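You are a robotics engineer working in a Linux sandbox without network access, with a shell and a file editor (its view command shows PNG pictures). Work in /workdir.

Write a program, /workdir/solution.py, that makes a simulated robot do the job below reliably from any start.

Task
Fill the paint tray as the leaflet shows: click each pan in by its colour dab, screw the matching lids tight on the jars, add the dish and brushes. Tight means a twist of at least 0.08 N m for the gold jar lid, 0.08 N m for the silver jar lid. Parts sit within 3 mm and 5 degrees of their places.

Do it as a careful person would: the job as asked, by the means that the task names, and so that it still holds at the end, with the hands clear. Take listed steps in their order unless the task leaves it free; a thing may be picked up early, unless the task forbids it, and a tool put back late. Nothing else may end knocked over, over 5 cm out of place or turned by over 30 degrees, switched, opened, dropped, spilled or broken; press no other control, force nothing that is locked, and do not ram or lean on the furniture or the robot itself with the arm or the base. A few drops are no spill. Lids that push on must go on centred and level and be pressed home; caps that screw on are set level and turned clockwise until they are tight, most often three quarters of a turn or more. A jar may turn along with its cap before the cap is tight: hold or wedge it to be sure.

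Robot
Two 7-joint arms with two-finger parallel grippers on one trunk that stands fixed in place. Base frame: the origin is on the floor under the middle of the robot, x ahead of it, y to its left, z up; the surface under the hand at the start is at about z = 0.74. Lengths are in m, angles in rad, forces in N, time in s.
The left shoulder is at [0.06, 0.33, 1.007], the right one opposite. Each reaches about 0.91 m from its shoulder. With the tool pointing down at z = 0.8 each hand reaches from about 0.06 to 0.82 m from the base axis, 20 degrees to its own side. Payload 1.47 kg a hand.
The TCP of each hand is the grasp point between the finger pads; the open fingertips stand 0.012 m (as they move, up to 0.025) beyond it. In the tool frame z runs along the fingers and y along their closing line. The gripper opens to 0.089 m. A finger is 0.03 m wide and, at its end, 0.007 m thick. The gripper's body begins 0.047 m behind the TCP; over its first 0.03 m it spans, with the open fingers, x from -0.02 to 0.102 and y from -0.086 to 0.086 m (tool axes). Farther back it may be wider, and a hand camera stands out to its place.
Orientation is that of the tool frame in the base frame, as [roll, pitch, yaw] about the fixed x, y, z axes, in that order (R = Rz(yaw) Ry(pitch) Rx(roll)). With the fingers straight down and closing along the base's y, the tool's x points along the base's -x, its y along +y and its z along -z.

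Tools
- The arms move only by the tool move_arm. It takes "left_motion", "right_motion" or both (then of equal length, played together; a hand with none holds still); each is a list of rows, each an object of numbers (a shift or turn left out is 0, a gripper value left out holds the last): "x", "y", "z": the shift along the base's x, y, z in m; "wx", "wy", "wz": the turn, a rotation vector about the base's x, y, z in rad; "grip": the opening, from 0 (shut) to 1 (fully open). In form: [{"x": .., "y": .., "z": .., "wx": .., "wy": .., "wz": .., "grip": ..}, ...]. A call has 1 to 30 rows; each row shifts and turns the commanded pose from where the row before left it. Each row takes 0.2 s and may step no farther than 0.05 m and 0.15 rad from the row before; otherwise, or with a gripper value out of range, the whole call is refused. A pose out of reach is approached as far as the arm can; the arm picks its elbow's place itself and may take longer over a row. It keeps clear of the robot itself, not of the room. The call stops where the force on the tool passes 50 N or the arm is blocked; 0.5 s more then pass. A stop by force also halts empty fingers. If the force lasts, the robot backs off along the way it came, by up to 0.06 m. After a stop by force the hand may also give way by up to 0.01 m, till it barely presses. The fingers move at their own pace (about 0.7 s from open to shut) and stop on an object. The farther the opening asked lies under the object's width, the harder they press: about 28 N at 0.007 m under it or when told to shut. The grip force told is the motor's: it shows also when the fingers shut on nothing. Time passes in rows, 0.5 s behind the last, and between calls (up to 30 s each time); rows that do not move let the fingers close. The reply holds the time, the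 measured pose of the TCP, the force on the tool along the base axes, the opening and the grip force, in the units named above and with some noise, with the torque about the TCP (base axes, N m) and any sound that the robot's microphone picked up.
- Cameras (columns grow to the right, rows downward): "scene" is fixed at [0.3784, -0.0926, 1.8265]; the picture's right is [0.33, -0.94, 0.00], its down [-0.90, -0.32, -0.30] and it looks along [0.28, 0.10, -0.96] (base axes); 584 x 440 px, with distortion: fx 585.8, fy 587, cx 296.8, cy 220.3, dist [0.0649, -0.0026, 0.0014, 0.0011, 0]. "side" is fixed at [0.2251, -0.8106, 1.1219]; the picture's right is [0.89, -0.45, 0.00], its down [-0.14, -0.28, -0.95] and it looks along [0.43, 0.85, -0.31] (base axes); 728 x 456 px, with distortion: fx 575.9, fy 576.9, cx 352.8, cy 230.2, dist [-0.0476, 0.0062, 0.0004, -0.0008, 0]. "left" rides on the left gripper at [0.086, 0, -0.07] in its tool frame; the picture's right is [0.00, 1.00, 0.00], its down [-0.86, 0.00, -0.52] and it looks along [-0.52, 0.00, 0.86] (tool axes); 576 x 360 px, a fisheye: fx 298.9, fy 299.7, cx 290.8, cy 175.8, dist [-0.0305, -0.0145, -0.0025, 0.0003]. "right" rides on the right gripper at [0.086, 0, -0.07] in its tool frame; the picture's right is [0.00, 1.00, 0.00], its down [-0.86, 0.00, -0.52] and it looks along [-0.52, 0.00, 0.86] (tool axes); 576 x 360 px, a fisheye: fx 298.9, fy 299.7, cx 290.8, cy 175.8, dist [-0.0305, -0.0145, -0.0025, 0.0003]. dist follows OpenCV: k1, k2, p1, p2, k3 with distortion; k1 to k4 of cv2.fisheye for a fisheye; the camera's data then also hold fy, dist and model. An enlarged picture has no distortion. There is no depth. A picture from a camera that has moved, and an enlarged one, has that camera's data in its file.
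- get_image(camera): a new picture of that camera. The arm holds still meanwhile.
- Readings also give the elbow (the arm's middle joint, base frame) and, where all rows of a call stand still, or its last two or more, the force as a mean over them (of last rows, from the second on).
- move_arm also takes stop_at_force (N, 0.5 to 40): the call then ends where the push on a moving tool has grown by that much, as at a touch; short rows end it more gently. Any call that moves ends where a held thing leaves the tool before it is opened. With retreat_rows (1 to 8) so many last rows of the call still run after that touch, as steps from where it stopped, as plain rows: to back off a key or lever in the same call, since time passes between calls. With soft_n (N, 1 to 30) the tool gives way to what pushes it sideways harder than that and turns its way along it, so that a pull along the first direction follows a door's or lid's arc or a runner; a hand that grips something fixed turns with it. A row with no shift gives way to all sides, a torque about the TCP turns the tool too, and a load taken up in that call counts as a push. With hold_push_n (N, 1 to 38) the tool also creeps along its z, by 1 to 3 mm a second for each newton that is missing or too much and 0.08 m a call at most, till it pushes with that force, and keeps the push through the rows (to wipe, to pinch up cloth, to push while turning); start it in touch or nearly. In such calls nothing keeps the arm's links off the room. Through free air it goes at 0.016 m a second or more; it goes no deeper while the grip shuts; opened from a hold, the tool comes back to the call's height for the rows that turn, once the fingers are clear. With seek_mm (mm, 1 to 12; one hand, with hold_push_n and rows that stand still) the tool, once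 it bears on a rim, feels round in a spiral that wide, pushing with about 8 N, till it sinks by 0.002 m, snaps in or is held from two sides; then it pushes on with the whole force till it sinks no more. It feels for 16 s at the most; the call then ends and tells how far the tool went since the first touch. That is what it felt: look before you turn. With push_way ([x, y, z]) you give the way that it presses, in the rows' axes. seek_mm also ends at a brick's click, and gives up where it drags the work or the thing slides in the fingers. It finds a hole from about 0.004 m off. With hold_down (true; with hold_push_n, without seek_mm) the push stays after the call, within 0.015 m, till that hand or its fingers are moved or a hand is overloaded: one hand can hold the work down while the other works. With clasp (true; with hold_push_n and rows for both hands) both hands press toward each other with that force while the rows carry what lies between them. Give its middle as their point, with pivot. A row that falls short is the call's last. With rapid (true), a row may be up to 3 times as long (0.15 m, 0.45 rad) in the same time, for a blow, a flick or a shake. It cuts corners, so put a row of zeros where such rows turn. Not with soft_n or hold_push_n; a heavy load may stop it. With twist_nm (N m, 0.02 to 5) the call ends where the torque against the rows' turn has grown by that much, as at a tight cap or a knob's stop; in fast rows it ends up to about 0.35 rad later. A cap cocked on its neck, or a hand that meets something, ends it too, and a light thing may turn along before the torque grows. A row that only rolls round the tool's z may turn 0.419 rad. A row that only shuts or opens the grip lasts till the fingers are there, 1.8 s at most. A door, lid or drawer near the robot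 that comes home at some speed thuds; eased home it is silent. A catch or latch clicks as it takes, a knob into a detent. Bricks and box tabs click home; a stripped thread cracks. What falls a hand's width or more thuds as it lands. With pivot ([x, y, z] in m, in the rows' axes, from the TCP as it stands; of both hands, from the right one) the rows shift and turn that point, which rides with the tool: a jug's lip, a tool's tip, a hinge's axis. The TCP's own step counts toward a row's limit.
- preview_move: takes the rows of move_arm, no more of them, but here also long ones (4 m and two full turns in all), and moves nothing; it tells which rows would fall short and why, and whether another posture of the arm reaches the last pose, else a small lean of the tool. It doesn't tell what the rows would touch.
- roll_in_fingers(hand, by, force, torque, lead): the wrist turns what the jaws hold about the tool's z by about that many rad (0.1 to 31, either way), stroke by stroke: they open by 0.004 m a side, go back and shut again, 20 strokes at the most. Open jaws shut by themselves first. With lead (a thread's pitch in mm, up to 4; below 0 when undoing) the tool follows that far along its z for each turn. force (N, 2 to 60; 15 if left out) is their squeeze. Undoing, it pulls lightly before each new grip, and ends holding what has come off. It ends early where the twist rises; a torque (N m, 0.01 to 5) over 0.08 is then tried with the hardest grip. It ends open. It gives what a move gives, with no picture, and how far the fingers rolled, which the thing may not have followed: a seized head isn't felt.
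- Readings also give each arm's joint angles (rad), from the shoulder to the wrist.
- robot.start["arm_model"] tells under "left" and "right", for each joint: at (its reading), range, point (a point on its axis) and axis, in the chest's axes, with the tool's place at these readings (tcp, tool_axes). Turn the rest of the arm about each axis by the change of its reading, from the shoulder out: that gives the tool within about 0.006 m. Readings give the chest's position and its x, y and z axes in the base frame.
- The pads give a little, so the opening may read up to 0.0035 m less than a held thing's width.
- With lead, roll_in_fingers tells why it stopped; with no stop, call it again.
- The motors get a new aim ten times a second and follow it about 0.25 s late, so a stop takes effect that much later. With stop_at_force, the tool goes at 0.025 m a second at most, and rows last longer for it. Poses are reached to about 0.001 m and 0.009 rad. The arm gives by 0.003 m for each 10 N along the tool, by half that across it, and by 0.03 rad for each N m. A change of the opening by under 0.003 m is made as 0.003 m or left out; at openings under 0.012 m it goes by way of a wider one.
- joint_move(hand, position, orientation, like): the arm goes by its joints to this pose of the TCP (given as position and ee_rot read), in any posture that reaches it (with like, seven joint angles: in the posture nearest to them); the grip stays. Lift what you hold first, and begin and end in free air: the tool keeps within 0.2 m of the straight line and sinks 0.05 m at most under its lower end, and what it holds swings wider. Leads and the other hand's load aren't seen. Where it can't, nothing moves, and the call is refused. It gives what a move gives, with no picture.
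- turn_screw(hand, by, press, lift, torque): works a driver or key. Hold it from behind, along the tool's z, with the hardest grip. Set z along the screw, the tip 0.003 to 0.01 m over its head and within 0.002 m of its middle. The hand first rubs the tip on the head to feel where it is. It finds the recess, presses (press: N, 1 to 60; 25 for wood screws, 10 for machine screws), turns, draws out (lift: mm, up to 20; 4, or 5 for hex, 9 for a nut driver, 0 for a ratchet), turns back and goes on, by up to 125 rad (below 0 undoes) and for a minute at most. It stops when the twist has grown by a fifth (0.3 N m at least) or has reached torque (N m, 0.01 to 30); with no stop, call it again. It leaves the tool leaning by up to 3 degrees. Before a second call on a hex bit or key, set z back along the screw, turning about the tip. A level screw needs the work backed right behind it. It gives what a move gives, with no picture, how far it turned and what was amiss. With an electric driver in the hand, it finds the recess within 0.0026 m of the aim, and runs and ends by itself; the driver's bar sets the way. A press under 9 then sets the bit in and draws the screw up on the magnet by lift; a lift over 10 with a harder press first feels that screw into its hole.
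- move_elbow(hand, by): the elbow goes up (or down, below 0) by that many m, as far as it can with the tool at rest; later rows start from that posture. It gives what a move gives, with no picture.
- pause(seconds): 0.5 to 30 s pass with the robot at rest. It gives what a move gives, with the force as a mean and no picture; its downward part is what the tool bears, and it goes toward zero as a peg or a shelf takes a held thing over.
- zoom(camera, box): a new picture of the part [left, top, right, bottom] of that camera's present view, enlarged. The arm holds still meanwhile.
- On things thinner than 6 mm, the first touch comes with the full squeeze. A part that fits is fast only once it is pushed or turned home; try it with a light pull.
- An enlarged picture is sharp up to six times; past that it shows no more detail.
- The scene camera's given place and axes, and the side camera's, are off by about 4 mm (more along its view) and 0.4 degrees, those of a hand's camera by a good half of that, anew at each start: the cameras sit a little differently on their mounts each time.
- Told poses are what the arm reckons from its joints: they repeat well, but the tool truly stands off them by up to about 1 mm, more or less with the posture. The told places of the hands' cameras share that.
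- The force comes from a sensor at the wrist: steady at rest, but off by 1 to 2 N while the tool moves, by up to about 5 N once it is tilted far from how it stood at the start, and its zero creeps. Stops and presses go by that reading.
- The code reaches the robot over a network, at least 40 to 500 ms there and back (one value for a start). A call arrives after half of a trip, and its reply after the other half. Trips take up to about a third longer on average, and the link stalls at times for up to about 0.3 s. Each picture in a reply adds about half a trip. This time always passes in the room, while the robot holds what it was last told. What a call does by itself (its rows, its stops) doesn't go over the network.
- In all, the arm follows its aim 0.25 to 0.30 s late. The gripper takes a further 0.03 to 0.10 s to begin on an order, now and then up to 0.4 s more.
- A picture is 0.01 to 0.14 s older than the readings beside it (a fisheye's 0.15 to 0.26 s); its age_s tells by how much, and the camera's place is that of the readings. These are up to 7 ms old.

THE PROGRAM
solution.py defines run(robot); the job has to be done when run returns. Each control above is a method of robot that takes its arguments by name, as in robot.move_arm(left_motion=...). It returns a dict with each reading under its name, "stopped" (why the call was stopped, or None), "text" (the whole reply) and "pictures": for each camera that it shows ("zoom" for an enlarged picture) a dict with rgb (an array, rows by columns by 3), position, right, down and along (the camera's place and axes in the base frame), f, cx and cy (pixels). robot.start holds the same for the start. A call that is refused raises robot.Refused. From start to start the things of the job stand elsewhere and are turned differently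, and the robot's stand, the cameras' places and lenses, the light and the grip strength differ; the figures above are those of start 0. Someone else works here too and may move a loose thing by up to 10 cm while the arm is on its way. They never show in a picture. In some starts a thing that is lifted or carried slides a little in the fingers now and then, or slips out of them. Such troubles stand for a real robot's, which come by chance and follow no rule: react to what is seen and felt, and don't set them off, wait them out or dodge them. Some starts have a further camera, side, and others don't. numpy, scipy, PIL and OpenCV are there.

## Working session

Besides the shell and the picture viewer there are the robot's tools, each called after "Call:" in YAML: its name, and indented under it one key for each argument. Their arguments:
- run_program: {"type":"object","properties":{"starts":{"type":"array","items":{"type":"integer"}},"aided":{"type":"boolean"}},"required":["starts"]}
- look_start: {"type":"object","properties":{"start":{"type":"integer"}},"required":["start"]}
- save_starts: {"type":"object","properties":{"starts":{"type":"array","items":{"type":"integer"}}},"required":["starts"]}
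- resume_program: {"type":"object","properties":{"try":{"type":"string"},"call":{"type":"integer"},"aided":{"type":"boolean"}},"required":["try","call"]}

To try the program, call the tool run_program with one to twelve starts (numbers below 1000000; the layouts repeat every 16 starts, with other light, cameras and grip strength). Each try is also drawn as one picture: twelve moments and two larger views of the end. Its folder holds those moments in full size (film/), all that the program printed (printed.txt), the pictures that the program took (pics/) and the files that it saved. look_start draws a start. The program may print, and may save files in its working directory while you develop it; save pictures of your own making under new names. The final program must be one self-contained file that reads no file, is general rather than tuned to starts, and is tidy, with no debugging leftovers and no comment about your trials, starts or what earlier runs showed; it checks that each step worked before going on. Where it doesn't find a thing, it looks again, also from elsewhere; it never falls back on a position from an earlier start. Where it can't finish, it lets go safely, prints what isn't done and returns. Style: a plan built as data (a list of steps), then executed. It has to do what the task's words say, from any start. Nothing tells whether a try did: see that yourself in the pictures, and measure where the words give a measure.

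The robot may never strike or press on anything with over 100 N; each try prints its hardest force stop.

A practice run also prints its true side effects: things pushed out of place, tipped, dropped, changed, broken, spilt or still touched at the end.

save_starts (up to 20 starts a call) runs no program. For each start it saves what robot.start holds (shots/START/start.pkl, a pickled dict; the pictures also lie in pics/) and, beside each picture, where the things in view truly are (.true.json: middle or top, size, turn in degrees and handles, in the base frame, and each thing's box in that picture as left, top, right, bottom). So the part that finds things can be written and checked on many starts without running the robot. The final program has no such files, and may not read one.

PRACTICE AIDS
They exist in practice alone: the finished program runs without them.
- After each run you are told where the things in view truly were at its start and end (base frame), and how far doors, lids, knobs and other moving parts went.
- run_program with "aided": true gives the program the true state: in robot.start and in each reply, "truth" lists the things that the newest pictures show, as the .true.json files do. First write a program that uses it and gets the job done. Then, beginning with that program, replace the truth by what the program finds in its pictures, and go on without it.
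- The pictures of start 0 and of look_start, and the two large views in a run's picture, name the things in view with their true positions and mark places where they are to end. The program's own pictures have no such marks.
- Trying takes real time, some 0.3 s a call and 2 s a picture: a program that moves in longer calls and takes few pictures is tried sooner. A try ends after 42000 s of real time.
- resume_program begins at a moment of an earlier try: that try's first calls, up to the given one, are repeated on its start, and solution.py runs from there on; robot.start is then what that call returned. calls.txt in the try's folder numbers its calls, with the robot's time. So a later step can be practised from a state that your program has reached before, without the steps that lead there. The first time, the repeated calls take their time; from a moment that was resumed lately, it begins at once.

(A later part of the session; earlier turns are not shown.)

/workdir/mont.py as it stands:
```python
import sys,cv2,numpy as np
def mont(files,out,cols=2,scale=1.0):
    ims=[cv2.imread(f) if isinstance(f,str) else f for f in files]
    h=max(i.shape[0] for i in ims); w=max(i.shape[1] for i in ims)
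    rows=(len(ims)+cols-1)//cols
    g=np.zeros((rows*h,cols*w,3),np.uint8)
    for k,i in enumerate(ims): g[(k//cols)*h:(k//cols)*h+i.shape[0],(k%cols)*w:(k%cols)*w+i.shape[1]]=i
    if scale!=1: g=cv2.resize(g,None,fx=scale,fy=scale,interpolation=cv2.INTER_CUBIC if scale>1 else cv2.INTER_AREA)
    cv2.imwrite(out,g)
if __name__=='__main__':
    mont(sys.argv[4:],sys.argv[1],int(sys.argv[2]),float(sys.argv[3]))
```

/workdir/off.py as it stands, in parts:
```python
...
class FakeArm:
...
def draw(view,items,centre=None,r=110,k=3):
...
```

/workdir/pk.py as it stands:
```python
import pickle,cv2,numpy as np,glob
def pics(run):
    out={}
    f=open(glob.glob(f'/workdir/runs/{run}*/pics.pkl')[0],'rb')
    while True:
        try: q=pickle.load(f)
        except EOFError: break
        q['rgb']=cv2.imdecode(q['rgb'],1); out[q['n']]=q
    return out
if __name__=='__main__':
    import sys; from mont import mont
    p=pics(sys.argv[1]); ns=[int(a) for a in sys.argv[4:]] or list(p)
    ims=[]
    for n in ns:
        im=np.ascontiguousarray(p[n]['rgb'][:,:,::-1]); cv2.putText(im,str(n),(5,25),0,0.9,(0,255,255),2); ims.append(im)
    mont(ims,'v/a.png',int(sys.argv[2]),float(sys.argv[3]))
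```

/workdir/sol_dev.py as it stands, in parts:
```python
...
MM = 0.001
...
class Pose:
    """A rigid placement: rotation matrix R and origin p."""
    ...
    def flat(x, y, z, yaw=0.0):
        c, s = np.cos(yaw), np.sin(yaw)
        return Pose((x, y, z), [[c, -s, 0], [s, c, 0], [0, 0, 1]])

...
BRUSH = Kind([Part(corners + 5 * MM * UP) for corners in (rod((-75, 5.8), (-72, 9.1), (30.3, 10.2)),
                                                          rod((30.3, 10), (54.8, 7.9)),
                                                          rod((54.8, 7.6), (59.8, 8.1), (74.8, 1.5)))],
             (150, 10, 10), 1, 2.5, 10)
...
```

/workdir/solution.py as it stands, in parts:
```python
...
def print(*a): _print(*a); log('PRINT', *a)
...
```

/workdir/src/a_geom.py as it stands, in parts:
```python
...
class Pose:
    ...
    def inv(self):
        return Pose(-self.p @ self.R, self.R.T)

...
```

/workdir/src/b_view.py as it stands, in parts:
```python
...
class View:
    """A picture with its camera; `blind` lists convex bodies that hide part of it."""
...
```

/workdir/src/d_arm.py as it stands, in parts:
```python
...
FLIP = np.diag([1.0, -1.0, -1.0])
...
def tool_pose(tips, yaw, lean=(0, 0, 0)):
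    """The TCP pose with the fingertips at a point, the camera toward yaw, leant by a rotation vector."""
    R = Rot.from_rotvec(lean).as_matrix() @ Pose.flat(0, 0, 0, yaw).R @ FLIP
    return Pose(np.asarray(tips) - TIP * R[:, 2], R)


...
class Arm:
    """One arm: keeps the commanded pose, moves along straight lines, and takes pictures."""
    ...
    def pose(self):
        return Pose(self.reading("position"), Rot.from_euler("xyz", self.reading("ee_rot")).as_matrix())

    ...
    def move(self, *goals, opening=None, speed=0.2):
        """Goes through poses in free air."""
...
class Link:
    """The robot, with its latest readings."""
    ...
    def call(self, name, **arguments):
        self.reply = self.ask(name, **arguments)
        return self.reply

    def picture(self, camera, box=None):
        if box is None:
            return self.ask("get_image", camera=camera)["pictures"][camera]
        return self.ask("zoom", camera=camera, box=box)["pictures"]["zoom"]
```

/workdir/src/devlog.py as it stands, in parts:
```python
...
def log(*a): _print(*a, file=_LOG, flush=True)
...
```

Call:
run_program:
  starts: [0,17,18,19]

```text
start 0: the program ran to its end; ended at 957 s after 523 calls; force stops 0; side effects: none; picture: runs/022_start0/film.png
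truly, at the start (base frame, m): paint tray middle [0.594, 0.064, 0.755], turned -14.0 degrees; gold wax jar middle [0.613, -0.283, 0.757], turned -38.0 degrees; silver wax jar middle [0.561, -0.186, 0.757], turned -102.0 degrees; mixing dish middle [0.619, -0.393, 0.748], turned -113.0 degrees; blue paintbrush middle [0.739, -0.24, 0.756], turned -90.0 degrees; blue paintbrush middle [0.781, -0.24, 0.756], turned -90.0 degrees; white paint pan middle [0.681, 0.463, 0.746], turned 61.0 degrees; yellow paint pan middle [0.606, 0.416, 0.746], turned 44.0 degrees; orange paint pan middle [0.652, 0.339, 0.746], turned 5.0 degrees; red paint pan middle [0.645, 0.233, 0.746], turned 12.0 degrees; pink paint pan middle [0.841, 0.321, 0.746], turned 113.0 degrees; purple paint pan middle [0.487, 0.299, 0.746], turned -77.0 degrees; blue paint pan middle [0.699, 0.293, 0.746], turned 175.0 degrees; teal paint pan middle [0.576, 0.324, 0.746], turned 56.0 degrees; green paint pan middle [0.724, 0.231, 0.746], turned 59.0 degrees; brown paint pan middle [0.545, 0.384, 0.746], turned -144.0 degrees
truly, at the end (base frame, m): paint tray middle [0.595, 0.065, 0.755], turned -14.0 degrees; gold wax jar middle [0.66, 0.098, 0.773], turned 75.0 degrees; silver wax jar middle [0.721, 0.082, 0.773], turned -12.0 degrees; mixing dish middle [0.681, 0.002, 0.764], turned 166.0 degrees; blue paintbrush middle [0.739, -0.24, 0.756], turned -90.0 degrees; blue paintbrush middle [0.469, -0.08, 0.745], turned -14.0 degrees; white paint pan middle [0.488, 0.141, 0.762], turned -14.0 degrees; yellow paint pan middle [0.513, 0.134, 0.762], turned -14.0 degrees; orange paint pan middle [0.539, 0.128, 0.762], turned -14.0 degrees; red paint pan middle [0.564, 0.122, 0.762], turned -14.0 degrees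; pink paint pan middle [0.589, 0.116, 0.762], turned -14.0 degrees; purple paint pan middle [0.614, 0.109, 0.762], turned -14.0 degrees; blue paint pan middle [0.475, 0.088, 0.762], turned 166.0 degrees; teal paint pan middle [0.5, 0.082, 0.762], turned -14.0 degrees; green paint pan middle [0.525, 0.076, 0.762], turned -14.0 degrees; brown paint pan middle [0.551, 0.069, 0.762], turned 166.0 degrees
first brush: the first brush has slid in the fingers
first brush: the first brush is not where it was
first brush: the first brush is not where it was
first brush: the first brush is not where it was
not done: ['first brush', 'second brush']

start 17: the program ran to its end; ended at 870 s after 497 calls; force stops 0; side effects: none; picture: runs/022_start17/film.png
truly, at the start (base frame, m): paint tray middle [0.576, -0.092, 0.755], turned -89.0 degrees; gold wax jar middle [0.407, -0.388, 0.757], turned 20.0 degrees; silver wax jar middle [0.486, -0.301, 0.757], turned 140.0 degrees; mixing dish middle [0.448, -0.521, 0.748], turned -171.0 degrees; blue paintbrush middle [0.689, -0.39, 0.756], turned -90.0 degrees; blue paintbrush middle [0.731, -0.39, 0.756], turned -90.0 degrees; white paint pan middle [0.735, 0.365, 0.746], turned -77.0 degrees; yellow paint pan middle [0.408, 0.173, 0.746], turned -88.0 degrees; orange paint pan middle [0.741, 0.082, 0.746], turned -92.0 degrees; red paint pan middle [0.613, 0.119, 0.746], turned -120.0 degrees; pink paint pan middle [0.683, 0.191, 0.746], turned 127.0 degrees; purple paint pan middle [0.531, 0.131, 0.746], turned 99.0 degrees; blue paint pan middle [0.754, 0.239, 0.746], turned 34.0 degrees; teal paint pan middle [0.548, 0.201, 0.746], turned 25.0 degrees; green paint pan middle [0.734, 0.022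, 0.746], turned 5.0 degrees; brown paint pan middle [0.618, 0.424, 0.746], turned -49.0 degrees
truly, at the end (base frame, m): paint tray middle [0.574, -0.094, 0.755], turned -89.0 degrees; gold wax jar middle [0.623, -0.148, 0.773], turned 1.0 degrees; silver wax jar middle [0.624, -0.211, 0.773], turned -178.0 degrees; mixing dish middle [0.536, -0.192, 0.764], turned -89.0 degrees; blue paintbrush middle [0.524, -0.047, 0.769], turned -89.0 degrees; blue paintbrush middle [0.731, -0.39, 0.756], turned -90.0 degrees; white paint pan middle [0.621, 0.029, 0.762], turned -89.0 degrees; yellow paint pan middle [0.621, 0.003, 0.762], turned -89.0 degrees; orange paint pan middle [0.622, -0.023, 0.762], turned -89.0 degrees; red paint pan middle [0.622, -0.049, 0.762], turned 91.0 degrees; pink paint pan middle [0.622, -0.075, 0.762], turned 91.0 degrees; purple paint pan middle [0.622, -0.101, 0.762], turned 91.0 degrees; blue paint pan middle [0.567, 0.028, 0.762], turned 91.0 degrees; teal paint pan middle [0.567, 0.002, 0.762], turned -89.0 degrees; green paint pan middle [0.568, -0.024, 0.762], turned -89.0 degrees; brown paint pan middle [0.568, -0.05, 0.762], turned -89.0 degrees
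first brush: the first brush does not sit right
first brush: no hand can get at the first brush
first brush: no hand can get at the first brush
first brush: no hand can get at the first brush
not done: ['first brush', 'second brush']

start 18: the program ran to its end; ended at 983 s after 523 calls; force stops 0; side effects: none; picture: runs/022_start18/film.png
truly, at the start (base frame, m): paint tray middle [0.676, -0.099, 0.755], turned -88.0 degrees; gold wax jar middle [0.467, -0.419, 0.757], turned -94.0 degrees; silver wax jar middle [0.445, -0.175, 0.757], turned -98.0 degrees; mixing dish middle [0.55, -0.546, 0.748], turned -36.0 degrees; blue paintbrush middle [0.739, -0.39, 0.756], turned -90.0 degrees; blue paintbrush middle [0.781, -0.39, 0.756], turned -90.0 degrees; white paint pan middle [0.753, 0.349, 0.746], turned -58.0 degrees; yellow paint pan middle [0.405, 0.206, 0.746], turned -44.0 degrees; orange paint pan middle [0.745, 0.168, 0.746], turned -118.0 degrees; red paint pan middle [0.692, 0.112, 0.746], turned -157.0 degrees; pink paint pan middle [0.637, 0.341, 0.746], turned 167.0 degrees; purple paint pan middle [0.475, 0.004, 0.746], turned 48.0 degrees; blue paint pan middle [0.537, 0.244, 0.746], turned -125.0 degrees; teal paint pan middle [0.498, 0.109, 0.746], turned -168.0 degrees; green paint pan middle [0.814, 0.069, 0.746], turned 32.0 degrees; brown paint pan middle [0.682, 0.301, 0.746], turned -154.0 degrees
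truly, at the end (base frame, m): paint tray middle [0.636, -0.112, 0.755], turned -88.0 degrees; gold wax jar middle [0.685, -0.165, 0.773], turned -89.0 degrees; silver wax jar middle [0.687, -0.228, 0.773], turned -89.0 degrees; mixing dish middle [0.598, -0.211, 0.764], turned 92.0 degrees; blue paintbrush middle [0.554, -0.064, 0.768], turned -89.0 degrees; blue paintbrush middle [0.584, -0.064, 0.768], turned -88.0 degrees; white paint pan middle [0.68, 0.012, 0.762], turned -88.0 degrees; yellow paint pan middle [0.681, -0.014, 0.762], turned -88.0 degrees; orange paint pan middle [0.682, -0.04, 0.762], turned -89.0 degrees; red paint pan middle [0.683, -0.066, 0.762], turned -89.0 degrees; pink paint pan middle [0.683, -0.092, 0.762], turned -88.0 degrees; purple paint pan middle [0.684, -0.118, 0.762], turned 92.0 degrees; blue paint pan middle [0.626, 0.01, 0.762], turned 91.0 degrees; teal paint pan middle [0.627, -0.016, 0.762], turned 91.0 degrees; green paint pan middle [0.628, -0.042, 0.762], turned -88.0 degrees; brown paint pan middle [0.629, -0.068, 0.762], turned 92.0 degrees
not done: []

start 19: the program ran to its end; ended at 1017 s after 556 calls; force stops 0; side effects: none; picture: runs/022_start19/film.png
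truly, at the start (base frame, m): paint tray middle [0.629, -0.148, 0.755], turned 12.0 degrees; gold wax jar middle [0.522, -0.418, 0.757], turned -152.0 degrees; silver wax jar middle [0.516, -0.334, 0.757], turned -105.0 degrees; mixing dish middle [0.652, -0.526, 0.748], turned 89.0 degrees; blue paintbrush middle [0.689, -0.39, 0.756], turned -90.0 degrees; blue paintbrush middle [0.731, -0.39, 0.756], turned -90.0 degrees; white paint pan middle [0.542, 0.244, 0.746], turned -152.0 degrees; yellow paint pan middle [0.42, 0.204, 0.746], turned 24.0 degrees; orange paint pan middle [0.773, 0.086, 0.746], turned 8.0 degrees; red paint pan middle [0.711, 0.064, 0.746], turned 155.0 degrees; pink paint pan middle [0.628, 0.332, 0.746], turned 130.0 degrees; purple paint pan middle [0.434, 0.056, 0.746], turned 103.0 degrees; blue paint pan middle [0.523, 0.114, 0.746], turned 134.0 degrees; teal paint pan middle [0.549, 0.038, 0.746], turned -68.0 degrees; green paint pan middle [0.684, 0.117, 0.746], turned 26.0 degrees; brown paint pan middle [0.479, 0.232, 0.746], turned 94.0 degrees
truly, at the end (base frame, m): paint tray middle [0.61, -0.155, 0.755], turned 12.0 degrees; gold wax jar middle [0.654, -0.097, 0.773], turned -168.0 degrees; silver wax jar middle [0.716, -0.083, 0.773], turned -77.0 degrees; mixing dish middle [0.715, -0.174, 0.764], turned -168.0 degrees; blue paintbrush middle [0.572, -0.215, 0.768], turned 12.0 degrees; blue paintbrush middle [0.578, -0.244, 0.768], turned 12.0 degrees; white paint pan middle [0.481, -0.134, 0.762], turned -168.0 degrees; yellow paint pan middle [0.506, -0.128, 0.762], turned 12.0 degrees; orange paint pan middle [0.532, -0.123, 0.762], turned 12.0 degrees; red paint pan middle [0.557, -0.117, 0.762], turned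 12.0 degrees; pink paint pan middle [0.583, -0.112, 0.762], turned -168.0 degrees; purple paint pan middle [0.608, -0.106, 0.762], turned 12.0 degrees; blue paint pan middle [0.492, -0.187, 0.762], turned -168.0 degrees; teal paint pan middle [0.518, -0.181, 0.762], turned 12.0 degrees; green paint pan middle [0.543, -0.176, 0.762], turned 12.0 degrees; brown paint pan middle [0.569, -0.17, 0.762], turned 12.0 degrees
dish: the dish does not go into its place
dish: the dish does not go into its place
not done: []
```

```bash
cd /workdir; cat > lg.sh <<'E'
#!/bin/bash
# lg.sh run from to [max]
awk "/$2/{f=1} /$3/{if(f&&g)exit} f{print; g=1}" runs/$1/log.txt | grep -vE "pic scene|find_tray |n=[12] +\[" | sed -E 's/j7 [-0-9.]+ el [0-9.]+//; s/ +/ /g; s/move //; s/\((left|right) hand\)//' | cut -c1-170 | head -${4:-40}
E
chmod +x lg.sh; ./lg.sh 022_start0 "PERFORM first" "SURVEY" 30; echo ....; ./lg.sh 022_start17 "PERFORM first" "SURVEY" 30; echo ....; grep -E "roll|touch_down" runs/022_start*/log.txt | grep -B1 roll | sed -E 's/j7 [-0-9.]+ el [0-9.]+//; s/ +/ /g; s/by=.*lead=3.0//; s/runs.022_//; s/log.txt//' | cut -c1-200; ls runs/022_start18/film
```

```text
PERFORM first brush
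TAKE first brush right grip<0.0 0.0 27.3|0.0 0.0>
 c467 869.9 r n=12 [0.7797, -0.2419, 0.8271] [-1.572 0.119] F [0.1, -0.3, -0.5] w 0.022 0.0 
 c468 pic right
 fit locate <781.0 -240.3 751.0|-90.6 0.0> moved 0.74
 c470 874.8 r n=13 stop_=4 [0.7785, -0.2401, 0.7783] [-1.58 0.119] F [-0.1, -0.4, -0.5] w 0.022 0.0 
 c472 pic right
fit_in_hand -> (<-1.4 -0.0 27.4|-0.0 0.0> 0.5385) 
 c473 879.6 r n=13 [0.5346, 0.0285, 0.8286] [-0.251 0.005] F [0.4, -0.3, -0.4] w 0.01 27.9 
 c474 pic right
fit_in_hand -> (<-1.0 -0.0 27.4|-0.0 0.0> 0.2591) 
PRINT first brush: the first brush has slid in the fingers
RECOVER
 c475 881.2 r n=3 [0.5352, 0.0287, 0.8581] [-0.251 0.005] F [0.1, -0.2, -0.5] w 0.01 28.2 
free_spot first brush -> <470.0 -80.0 740.0|-14.5 0.0> 
SET_DOWN <470.0 -80.0 740.0|-14.5 0.0>
 c476 883.2 r n=6 [0.4692, -0.0802, 0.8274] [-0.248 0.003] F [-0.1, -0.2, -0.4] w 0.01 27.8 
 c477 886.5 r n=13 stop_=4 [0.4694, -0.0801, 0.7796] [-0.248 0.004] F [0.1, -0.1, -0.6] w 0.01 27.9 
 c478 889.0 r n=9 stop_=3 [0.469, -0.0797, 0.7673] [-0.248 0.003] F [-0.4, 0.0, 0.2] w 0.01 27.5 stop 9 : FORCE
 c480 891.4 r n=3 [0.4695, -0.0806, 0.7973] [-0.248 0.004] F [0.0, -0.1, -0.4] w 0.022 0.1 
PERFORM first brush
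....
PERFORM first brush
TAKE first brush right grip<0.0 0.0 27.3|180.0 0.0>
 c441 793.2 r n=9 [0.6891, -0.3894, 0.8257] [1.571 0.004] F [-0.5, -0.1, -0.3] w 0.0221 0.1 
 c442 pic right
 fit locate <690.8 -389.1 751.0|-90.1 0.0> moved 0.89
 c444 797.7 r n=12 stop_=4 [0.6915, -0.3887, 0.7778] [1.571 0.004] F [-0.1, -0.4, -0.1] w 0.0221 0.0 
 c446 pic right
fit_in_hand -> (<2.1 -0.0 26.4|180.0 0.0> 0.3624) 
 c447 802.7 r n=13 [0.5239, -0.0421, 0.8274] [1.583 0.002] F [-0.4, -0.1, -0.5] w 0.0099 27.6 
 c448 pic right
fit_in_hand -> (<1.9 -0.0 26.4|180.0 0.0> 0.2243) 
 fit find_tray_near <574.6 -92.7 756.3|-89.2 0.0> moved 0.85
 fit find_tray_near <574.8 -92.7 756.0|-89.2 0.0> moved 0.83
 c450 806.4 r n=7 stop_=4 [0.5246, -0.045, 0.8035] [1.583 0. ] F [-0.5, -0.1, -0.1] w 0.0096 28.1 
 c451 807.4 r n=1 stop_=6 [0.5251, -0.0456, 0.8009] [1.583 0.002] F [0.0, 0.1, -0.3] w 0.0096 27.7 
 c452 809.9 r n=10 stop_=6 [0.5247, -0.0455, 0.7898] [1.581 0.007] F [-0.4, -0.2, 0.0] w 0.0099 27.9 stop 9 : FORCE
touch_down <524.1 -45.6 788.7|90.8 0.0> -> 0.0011 [8s]
 c454 812.3 r n=3 [0.5243, -0.0457, 0.8203] [1.583 0.003] F [-0.2, -0.1, -0.1] w 0.0188 0.0 
 c455 pic right
 fit find_tray_near <574.7 -92.5 755.7|-89.3 0.0> moved 0.82
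 fit find_tray_near <574.5 -92.5 756.0|-89.4 0.0> moved 0.79
 fit sits_right <524.7 -45.7 762.3|-89.4 0.0> moved <2.6 0.7 0.0|0.0 0.0> 0.78
sits_right -> False 
PRINT first brush: the first brush does not sit right
RECOVER
 c457 815.4 r n=3 [0.5244, -0.0459, 0.85] [1.581 0.003] F [-0.2, -0.1, -0.2] w 0.0307 0.1 
PERFORM first brush
....
start0/:touch_down <660.4 96.8 809.4|-14.1 0.0> -> 0.0046 
start0/: c417 719.1 roll l n=0  [0.6595, 0.0984, 0.8108] [-0.608 0.005] F [-0.4, -0.2, -1.2] w 0.0532 0.2 fingers rolled: 9.582 strokes: 6 stopped: the twist at the wrist rose to the torque asked for
start0/:touch_down <719.5 82.5 808.4|-14.0 0.0> -> 0.0046 
start0/: c447 833.0 roll l n=0  [0.7206, 0.0824, 0.8099] [-0.456 0.003] F [0.1, -0.3, -0.4] w 0.054 0.2 fingers rolled: 9.407 strokes: 6 stopped: the twist at the wrist rose to the torque asked for
--
start17/:touch_down <622.9 -147.4 808.0|0.6 0.0> -> 0.0049 
start17/: c405 693.4 roll r n=0  [0.623, -0.1468, 0.8091] [-0.246 0.013] F [-0.2, -0.1, -0.2] w 0.0541 0.2 fingers rolled: 9.407 strokes: 6 stopped: the twist at the wrist rose to the torque asked for
start17/:touch_down <622.8 -210.4 807.9|0.7 0.0> -> 0.0046 
start17/: c422 762.8 roll r n=0  [0.6244, -0.211, 0.8102] [-0.23 0.007] F [-0.3, 0.0, -0.3] w 0.0535 0.0 fingers rolled: 9.599 strokes: 6 stopped: the twist at the wrist rose to the torque asked for
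--
start18/:touch_down <682.7 -165.1 808.4|1.6 0.0> -> 0.0048 
start18/: c455 834.5 roll r n=0  [0.6854, -0.1654, 0.8093] [-0.326 0.006] F [-0.1, -0.7, -0.6] w 0.0531 0.1 fingers rolled: 9.407 strokes: 6 stopped: the twist at the wrist rose to the torque asked fo
start18/:touch_down <685.6 -228.0 808.7|1.5 0.0> -> 0.0045 
start18/: c473 905.7 roll r n=0  [0.6865, -0.228, 0.8087] [-0.265 0.011] F [-0.3, -0.4, -0.8] w 0.0531 0.1 fingers rolled: 9.582 strokes: 6 stopped: the twist at the wrist rose to the torque asked for
--
start19/:touch_down <654.6 -98.0 809.4|12.3 0.0> -> 0.0044 
start19/: c408 740.4 roll r n=0  [0.6547, -0.0971, 0.8099] [-0.093 0.007] F [-0.1, 0.2, -0.5] w 0.0539 0.1 fingers rolled: 9.617 strokes: 6 stopped: the twist at the wrist rose to the torque asked for
start19/:touch_down <715.9 -84.4 808.8|12.3 0.0> -> 0.0048 
start19/: c425 812.5 roll r n=0  [0.7164, -0.0833, 0.8094] [-0.049 0.003] F [0.1, 0.2, -0.5] w 0.0533 0.0 fingers rolled: 9.617 strokes: 6 stopped: the twist at the wrist rose to the torque asked for
00_0s.png
01_36s.png
02_77s.png
03_115s.png
04_150s.png
05_213s.png
06_276s.png
07_390s.png
08_488s.png
09_675s.png
10_834s.png
11_983s.png
```

View /workdir/runs/022_start18/film.png

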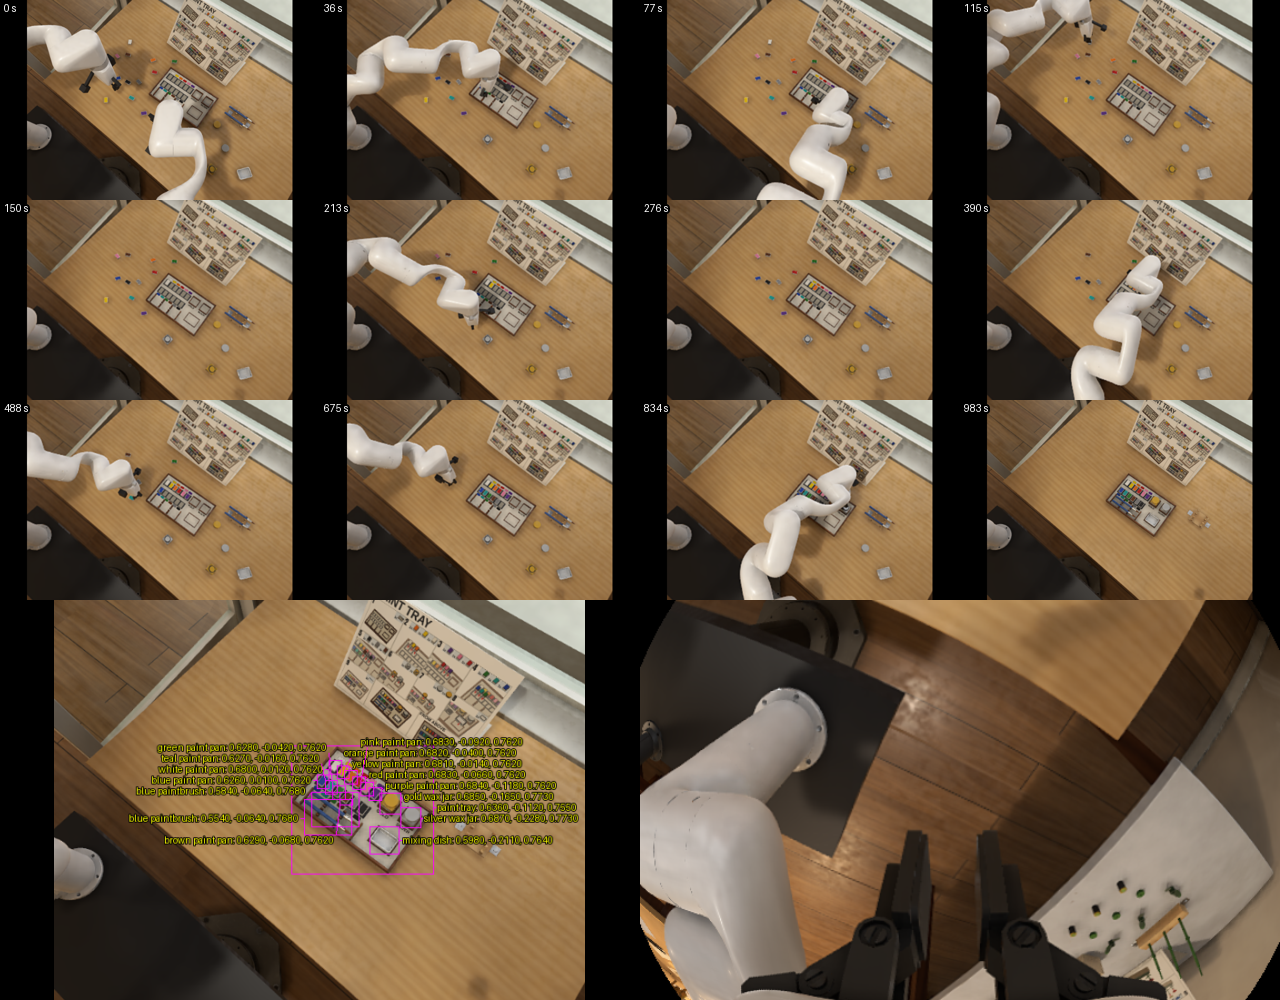

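```bash
cd /workdir && cat > t4.py <<'E'
from off import *
ims=[]
for run,items in (('022_start0',[(468,Pose.flat(.781,-.2403,.751,np.radians(-90.6))),(472,(0,27.4,0)),(474,(0,27.4,0))]),('022_start17',[(442,Pose.flat(.6908,-.3891,.751,np.radians(-90.1))),(446,(0.4,26.4,1)),(455,Pose.flat(.5247,-.0457,.7623,np.radians(-89.4)))])):
    P=pics(run)
    for n,g in items:
        a=FakeArm(P[n])
        if not isinstance(g,Pose): g=a.pose*Pose([g[0]*MM,0,g[1]*MM],FLIP)*Pose.flat(0,0,0,np.pi*g[2])
        im=draw(a.view,[(BRUSH.parts,g,(0,0,255))],None,k=1.3); ims.append(np.ascontiguousarray(im[:,200:550]))
mont(ims,'v/a.png',6,0.8)
E
python t4.py
```

```text
(no output)
```

View /workdir/v/a.png

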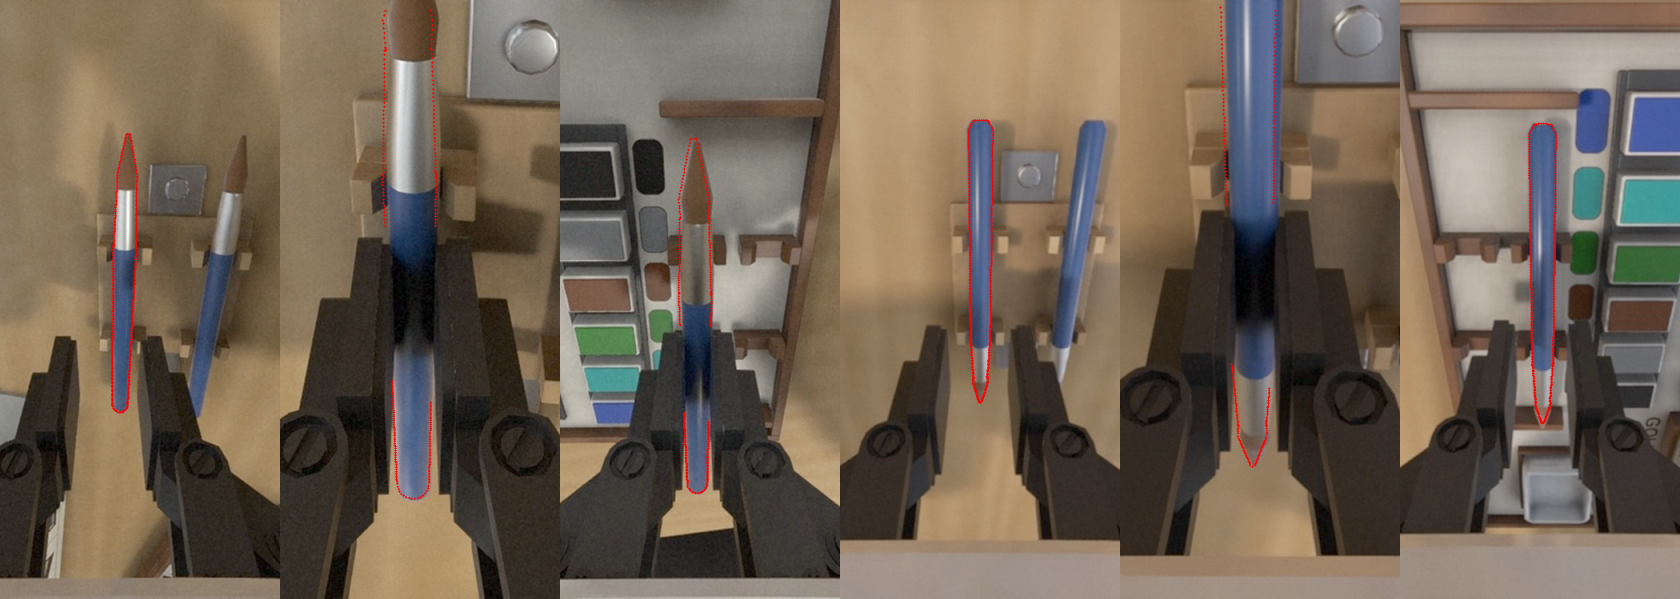

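```bash
cd /workdir && ./lg.sh 022_start19 "PERFORM dish" "PERFORM first" 200 | grep -E "TAKE|RELAY|locate|in_hand|touch|PRINT|sits|FORCE" | cut -c1-130 | head -40; grep -h -A22 "TAKE dish" runs/022_start{0,17,18}/log.txt | grep -E "TAKE|in_hand|touch|sits_right <" | cut -c1-120; python pk.py 022_start19 4 0.55 $(./lg.sh 022_start19 "PERFORM dish" "RECOVER" 200 | grep pic | awk '{print substr($1,2)}' | head -4)
```

```text
TAKE dish right grip<0.0 0.0 31.3|180.0 0.0>
 fit locate <651.8 -527.0 740.0|88.7 0.0> moved 0.91
fit_in_hand -> (<-0.7 0.0 30.5|180.0 0.0> 0.6511) 
fit_in_hand -> (<-0.7 0.0 30.5|180.0 0.0> 0.6276) 
 c440 838.2 r n=7 stop_=6 [0.7167, -0.1745, 0.7912] [0.211 0.002] F [-0.1, 0.3, -0.1] w 0.044 27.8 stop 5 : FORCE
touch_down <716.1 -174.7 786.5|12.3 0.0> -> 0.0047 [8s]
fit_in_hand -> (<-0.7 0.0 30.5|180.0 0.0> 0.6855) 
 c446 845.3 r n=7 stop_=6 [0.7174, -0.174, 0.7907] [0.22 0.002] F [-0.1, 0.5, -1.1] w 0.044 27.8 stop 5 : FORCE
touch_down <716.9 -174.2 786.5|12.3 0.0> -> 0.0042 
fit_in_hand -> (<-0.8 0.0 30.5|180.0 0.0> 0.7125) 
 c452 852.5 r n=7 stop_=6 [0.7166, -0.1745, 0.7913] [0.211 0.002] F [-0.2, 0.2, -0.3] w 0.044 28.8 stop 5 : FORCE
touch_down <715.4 -174.7 786.5|12.3 0.0> -> 0.0048 
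PRINT dish: the dish does not go into its place
 c457 863.5 r n=9 stop_=3 [0.6104, -0.3398, 0.7706] [-0.012 0.003] F [0.3, 0.4, -0.4] w 0.044 27.7 stop 9 : FORCE
TAKE dish right grip<0.0 0.0 31.3|0.0 0.0>
 fit locate <609.0 -340.8 740.0|-0.7 0.0> moved 0.80
fit_in_hand -> (<0.6 0.0 30.9|-0.0 0.0> 0.6639) 
fit_in_hand -> (<0.6 -0.0 30.9|0.0 0.0> 0.7048) 
 c481 899.0 r n=7 stop_=6 [0.7151, -0.1748, 0.7915] [0.211 0.004] F [0.0, 0.4, -0.4] w 0.044 28.6 stop 5 : FORCE
touch_down <714.9 -175.1 786.9|12.3 0.0> -> 0.0046 
fit_in_hand -> (<0.6 -0.0 30.9|0.0 0.0> 0.7329) 
 c487 906.1 r n=7 stop_=6 [0.7165, -0.1746, 0.7919] [0.218 0.003] F [-0.3, 0.0, -0.3] w 0.044 28.7 stop 5 : FORCE
touch_down <715.8 -174.7 786.9|12.4 0.0> -> 0.0050 
fit_in_hand -> (<0.6 0.0 30.9|-0.0 0.0> 0.7315) 
 c493 913.1 r n=7 stop_=6 [0.7154, -0.1754, 0.7914] [0.216 0.002] F [0.1, 0.1, -0.5] w 0.044 28.4 stop 5 : FORCE
touch_down <714.1 -175.1 786.9|12.4 0.0> -> 0.0045 
PRINT dish: the dish does not go into its place
 c498 923.9 r n=9 stop_=3 [0.6101, -0.3398, 0.7707] [-0.017 0.002] F [-0.2, 0.2, -0.4] w 0.044 28.1 stop 9 : FORCE
TAKE dish right grip<0.0 0.0 31.3|0.0 0.0>
 fit locate <609.5 -340.3 740.0|-1.0 0.0> moved 0.81
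fit_in_hand -> (<0.6 0.0 31.2|-0.0 0.0> 0.7006) 
fit_in_hand -> (<0.6 0.0 31.2|-0.0 0.0> 0.6135) 
 c522 960.2 r n=7 stop_=6 [0.7159, -0.1743, 0.7871] [0.217 0.003] F [0.0, 0.0, -0.3] w 0.044 28.0 stop 7 : FORCE
touch_down <714.9 -174.8 787.2|12.3 0.0> -> -0.0001 [9s]
 fit sits_right <715.7 -175.1 756.0|12.5 0.0> moved <-0.1 -0.3 0.0|0.1 0.0> 0.72
sits_right -> True 
TAKE dish right grip<0.0 0.0 31.3|0.0 0.0>
fit_in_hand -> (<1.0 0.0 31.3|0.0 0.0> 0.5719) 
fit_in_hand -> (<0.6 0.0 31.3|0.0 0.0> 0.4235) 
touch_down <679.2 2.3 787.3|-14.2 0.0> -> 0.0001 [8s]
TAKE dish right grip<0.0 0.0 31.3|0.0 0.0>
fit_in_hand -> (<1.6 0.0 31.1|0.0 0.0> 0.4401) 
fit_in_hand -> (<1.6 0.0 31.1|0.0 0.0> 0.4962) 
touch_down <536.0 -192.9 787.1|90.6 0.0> -> -0.0000 
TAKE dish right grip<0.0 0.0 31.3|180.0 0.0>
fit_in_hand -> (<2.2 -0.0 32.0|180.0 0.0> 0.6364) 
fit_in_hand -> (<2.3 -0.0 32.0|180.0 0.0> 0.6904) 
touch_down <597.6 -212.7 788.0|91.5 0.0> -> 0.0002 [8s]
```

View /workdir/v/a.png

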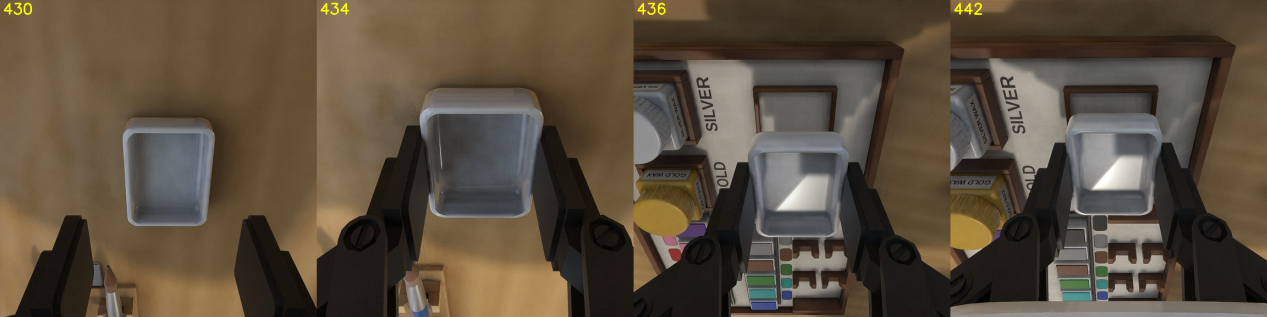

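```bash
cd /workdir && cat > src/exp4.py <<'E'
def run(robot):
    link = Link(robot); L, R = Arm(link, 'left'), Arm(link, 'right')
    print('start eye', (R.eye.p / MM).round(2))
    L.move(tool_pose([0.22, 0.52, 1.05], -0.5))
    for p, yaw in (([0.5, -0.2, 0.9], 0), ([0.5, -0.2, 0.87], 0), ([0.65, -0.1, 0.87], 1.5), ([0.66, -0.1, 0.87], 1.5)):
        R.move(tool_pose(p, yaw))
        for k in range(4):
            v = View(link.picture('right', [280, 170, 300, 190])); e = R.pose.inv() * v.told
            print(k, 'read-aim', ((R.pose.p - tool_pose(p, yaw).p) / MM).round(1), 'cam-aim', ((v.told.p - tool_pose(p, yaw)([.086, 0, -.07])) / MM).round(1), 'eye', (e.p / MM).round(1))
            link.call('pause', seconds=(0.5, 2, 5, 0.5)[k])
E
cat src/a_geom.py src/b_view.py src/c_models.py src/d_arm.py src/exp4.py > solution.py
```

```text
(no output)
```

Call:
resume_program:
  try: "022_start19"
  call: 1

```text
start 19: the program ran to its end; ended at 66 s after 39 calls; force stops 0; side effects: none; picture: runs/023_start19/film.png
truly, at the start (base frame, m): paint tray middle [0.629, -0.148, 0.755], turned 12.0 degrees; gold wax jar middle [0.522, -0.418, 0.757], turned -152.0 degrees; silver wax jar middle [0.516, -0.334, 0.757], turned -105.0 degrees; mixing dish middle [0.652, -0.526, 0.748], turned 89.0 degrees; blue paintbrush middle [0.689, -0.39, 0.756], turned -90.0 degrees; blue paintbrush middle [0.731, -0.39, 0.756], turned -90.0 degrees; white paint pan middle [0.542, 0.244, 0.746], turned -152.0 degrees; yellow paint pan middle [0.42, 0.204, 0.746], turned 24.0 degrees; orange paint pan middle [0.773, 0.086, 0.746], turned 8.0 degrees; red paint pan middle [0.711, 0.064, 0.746], turned 155.0 degrees; pink paint pan middle [0.628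, 0.332, 0.746], turned 130.0 degrees; purple paint pan middle [0.434, 0.056, 0.746], turned 103.0 degrees; blue paint pan middle [0.523, 0.114, 0.746], turned 134.0 degrees; teal paint pan middle [0.549, 0.038, 0.746], turned -68.0 degrees; green paint pan middle [0.684, 0.117, 0.746], turned 26.0 degrees; brown paint pan middle [0.479, 0.232, 0.746], turned 94.0 degrees
truly, at the end (base frame, m): paint tray middle [0.629, -0.148, 0.755], turned 12.0 degrees; gold wax jar middle [0.522, -0.418, 0.757], turned -152.0 degrees; silver wax jar middle [0.516, -0.334, 0.757], turned -105.0 degrees; mixing dish middle [0.652, -0.526, 0.748], turned 89.0 degrees; blue paintbrush middle [0.689, -0.39, 0.756], turned -90.0 degrees; blue paintbrush middle [0.731, -0.39, 0.756], turned -90.0 degrees; white paint pan middle [0.542, 0.244, 0.746], turned -152.0 degrees; yellow paint pan middle [0.42, 0.204, 0.746], turned 24.0 degrees; orange paint pan middle [0.773, 0.086, 0.746], turned 8.0 degrees; red paint pan middle [0.711, 0.064, 0.746], turned 155.0 degrees; pink paint pan middle [0.628, 0.332, 0.746], turned 130.0 degrees; purple paint pan middle [0.434, 0.056, 0.746], turned 103.0 degrees; blue paint pan middle [0.523, 0.114, 0.746], turned 134.0 degrees; teal paint pan middle [0.549, 0.038, 0.746], turned -68.0 degrees; green paint pan middle [0.684, 0.117, 0.746], turned 26.0 degrees; brown paint pan middle [0.479, 0.232, 0.746], turned 94.0 degrees
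start eye [ 85.76  -0.6  -69.47]
0 read-aim [-1.4  0.2 -0.4] cam-aim [-1.6 -1.  -1.1] eye [ 85.8   0.9 -69.3]
1 read-aim [-1.2  0.2 -0.4] cam-aim [-1.6 -0.5 -1.1] eye [ 85.5   0.4 -69.5]
2 read-aim [-1.2  0.2 -0.4] cam-aim [-1.6 -0.5 -1.1] eye [ 85.5   0.4 -69.5]
3 read-aim [-1.2  0.2 -0.4] cam-aim [-1.6 -0.5 -1.1] eye [ 85.5   0.4 -69.5]
0 read-aim [-0.6 -0.2 -0.1] cam-aim [-0.7 -1.  -0.6] eye [ 85.8   0.5 -69.7]
1 read-aim [-0.6  0.   0.1] cam-aim [-0.8 -0.9 -0.4] eye [ 85.7   0.6 -69.7]
2 read-aim [-0.6  0.   0.1] cam-aim [-0.8 -0.9 -0.4] eye [ 85.7   0.6 -69.7]
3 read-aim [-0.6  0.   0.1] cam-aim [-0.8 -0.9 -0.4] eye [ 85.7   0.6 -69.7]
0 read-aim [-0.7 -0.1 -0.6] cam-aim [-0.7 -0.8 -1.2] eye [ 85.2   0.  -69.5]
1 read-aim [-1.  -0.1 -0.7] cam-aim [-0.7 -0.9 -1.2] eye [ 85.2   0.2 -69.6]
2 read-aim [-1.  -0.1 -0.7] cam-aim [-0.7 -0.9 -1.2] eye [ 85.2   0.2 -69.6]
3 read-aim [-1.  -0.1 -0.7] cam-aim [-0.7 -0.9 -1.2] eye [ 85.2   0.2 -69.6]
0 read-aim [-0.5  0.1 -0.5] cam-aim [-0.8 -0.9 -1. ] eye [ 84.9  -0.4 -69.6]
1 read-aim [-0.7  0.2 -0.4] cam-aim [-0.9 -0.9 -0.9] eye [ 84.8  -0.3 -69.6]
2 read-aim [-0.7  0.2 -0.4] cam-aim [-0.9 -0.9 -0.9] eye [ 84.8  -0.3 -69.6]
3 read-aim [-0.7  0.2 -0.4] cam-aim [-0.9 -0.9 -0.9] eye [ 84.8  -0.3 -69.6]
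```

```bash
cd /workdir && python -c "
from off import *
E=[]
for k in range(16):
    s=pickle.load(open('/workdir/shots/%d/start.pkl'%k,'rb'))
    for h in ('left','right'):
        e=Pose(s[h+'_position'],Rot.from_euler('xyz',s[h+'_ee_rot']).as_matrix()).inv()*View(s['pictures'][h]).told
        E.append(np.r_[e.p/MM,e.R[:,2]])
E=np.array(E); print(E.mean(0),E.std(0),np.arctan2(-E.mean(0)[3],E.mean(0)[5]))
import glob
for r in sorted(glob.glob('runs/022*')):
  P=pics(r[5:])
  for h in ('left','right'):
    A=[];y=[]
    for q in P.values():
      if q['cam']==h:
        T=Pose(q['state'][h+'_position'],Rot.from_euler('xyz',q['state'][h+'_ee_rot']).as_matrix())
        A.append(np.c_[T.R[:,:2],-np.eye(3)]); y.append(q['position']-T([0,0,-.07]))
    A=np.vstack(A);y=np.concatenate(y);x=np.linalg.lstsq(A,y,rcond=None)[0]; print(r,h,len(y)//3,(x/MM).round(2),((A@x-y).reshape(-1,3).std(0)/MM).round(2))
"
```

```text
[ 8.55845389e+01  4.76781426e-02 -6.98906138e+01 -5.17020607e-01
 -2.36643985e-04  8.55972202e-01] [4.41521113e-01 4.67836704e-01 2.82662304e-01 5.89186007e-04
 8.66233451e-04 3.55895378e-04] 0.5433669547986121
runs/022_start0 left 79 [85.56 -0.   -0.22 -0.39 -0.1 ] [0.22 0.31 0.25]
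runs/022_start0 right 20 [85.75 -0.1  -0.11  0.61  0.23] [0.17 0.25 0.33]
runs/022_start17 left 48 [ 8.562e+01  1.000e-02  2.200e-01  3.600e-01 -1.300e-01] [0.25 0.23 0.26]
runs/022_start17 right 44 [ 8.56e+01  2.00e-02 -9.00e-02 -5.90e-01  1.80e-01] [0.22 0.2  0.33]
runs/022_start18 left 37 [ 8.565e+01  1.000e-02 -8.000e-02  3.800e-01 -7.000e-02] [0.17 0.22 0.28]
runs/022_start18 right 63 [ 8.573e+01  1.000e-02  4.800e-01 -3.500e-01  2.900e-01] [0.19 0.2  0.22]
runs/022_start19 left 38 [ 8.566e+01  2.000e-02 -3.100e-01 -2.900e-01 -1.500e-01] [0.24 0.2  0.29]
runs/022_start19 right 66 [8.561e+01 4.000e-02 5.000e-02 4.800e-01 2.300e-01] [0.19 0.23 0.21]
```

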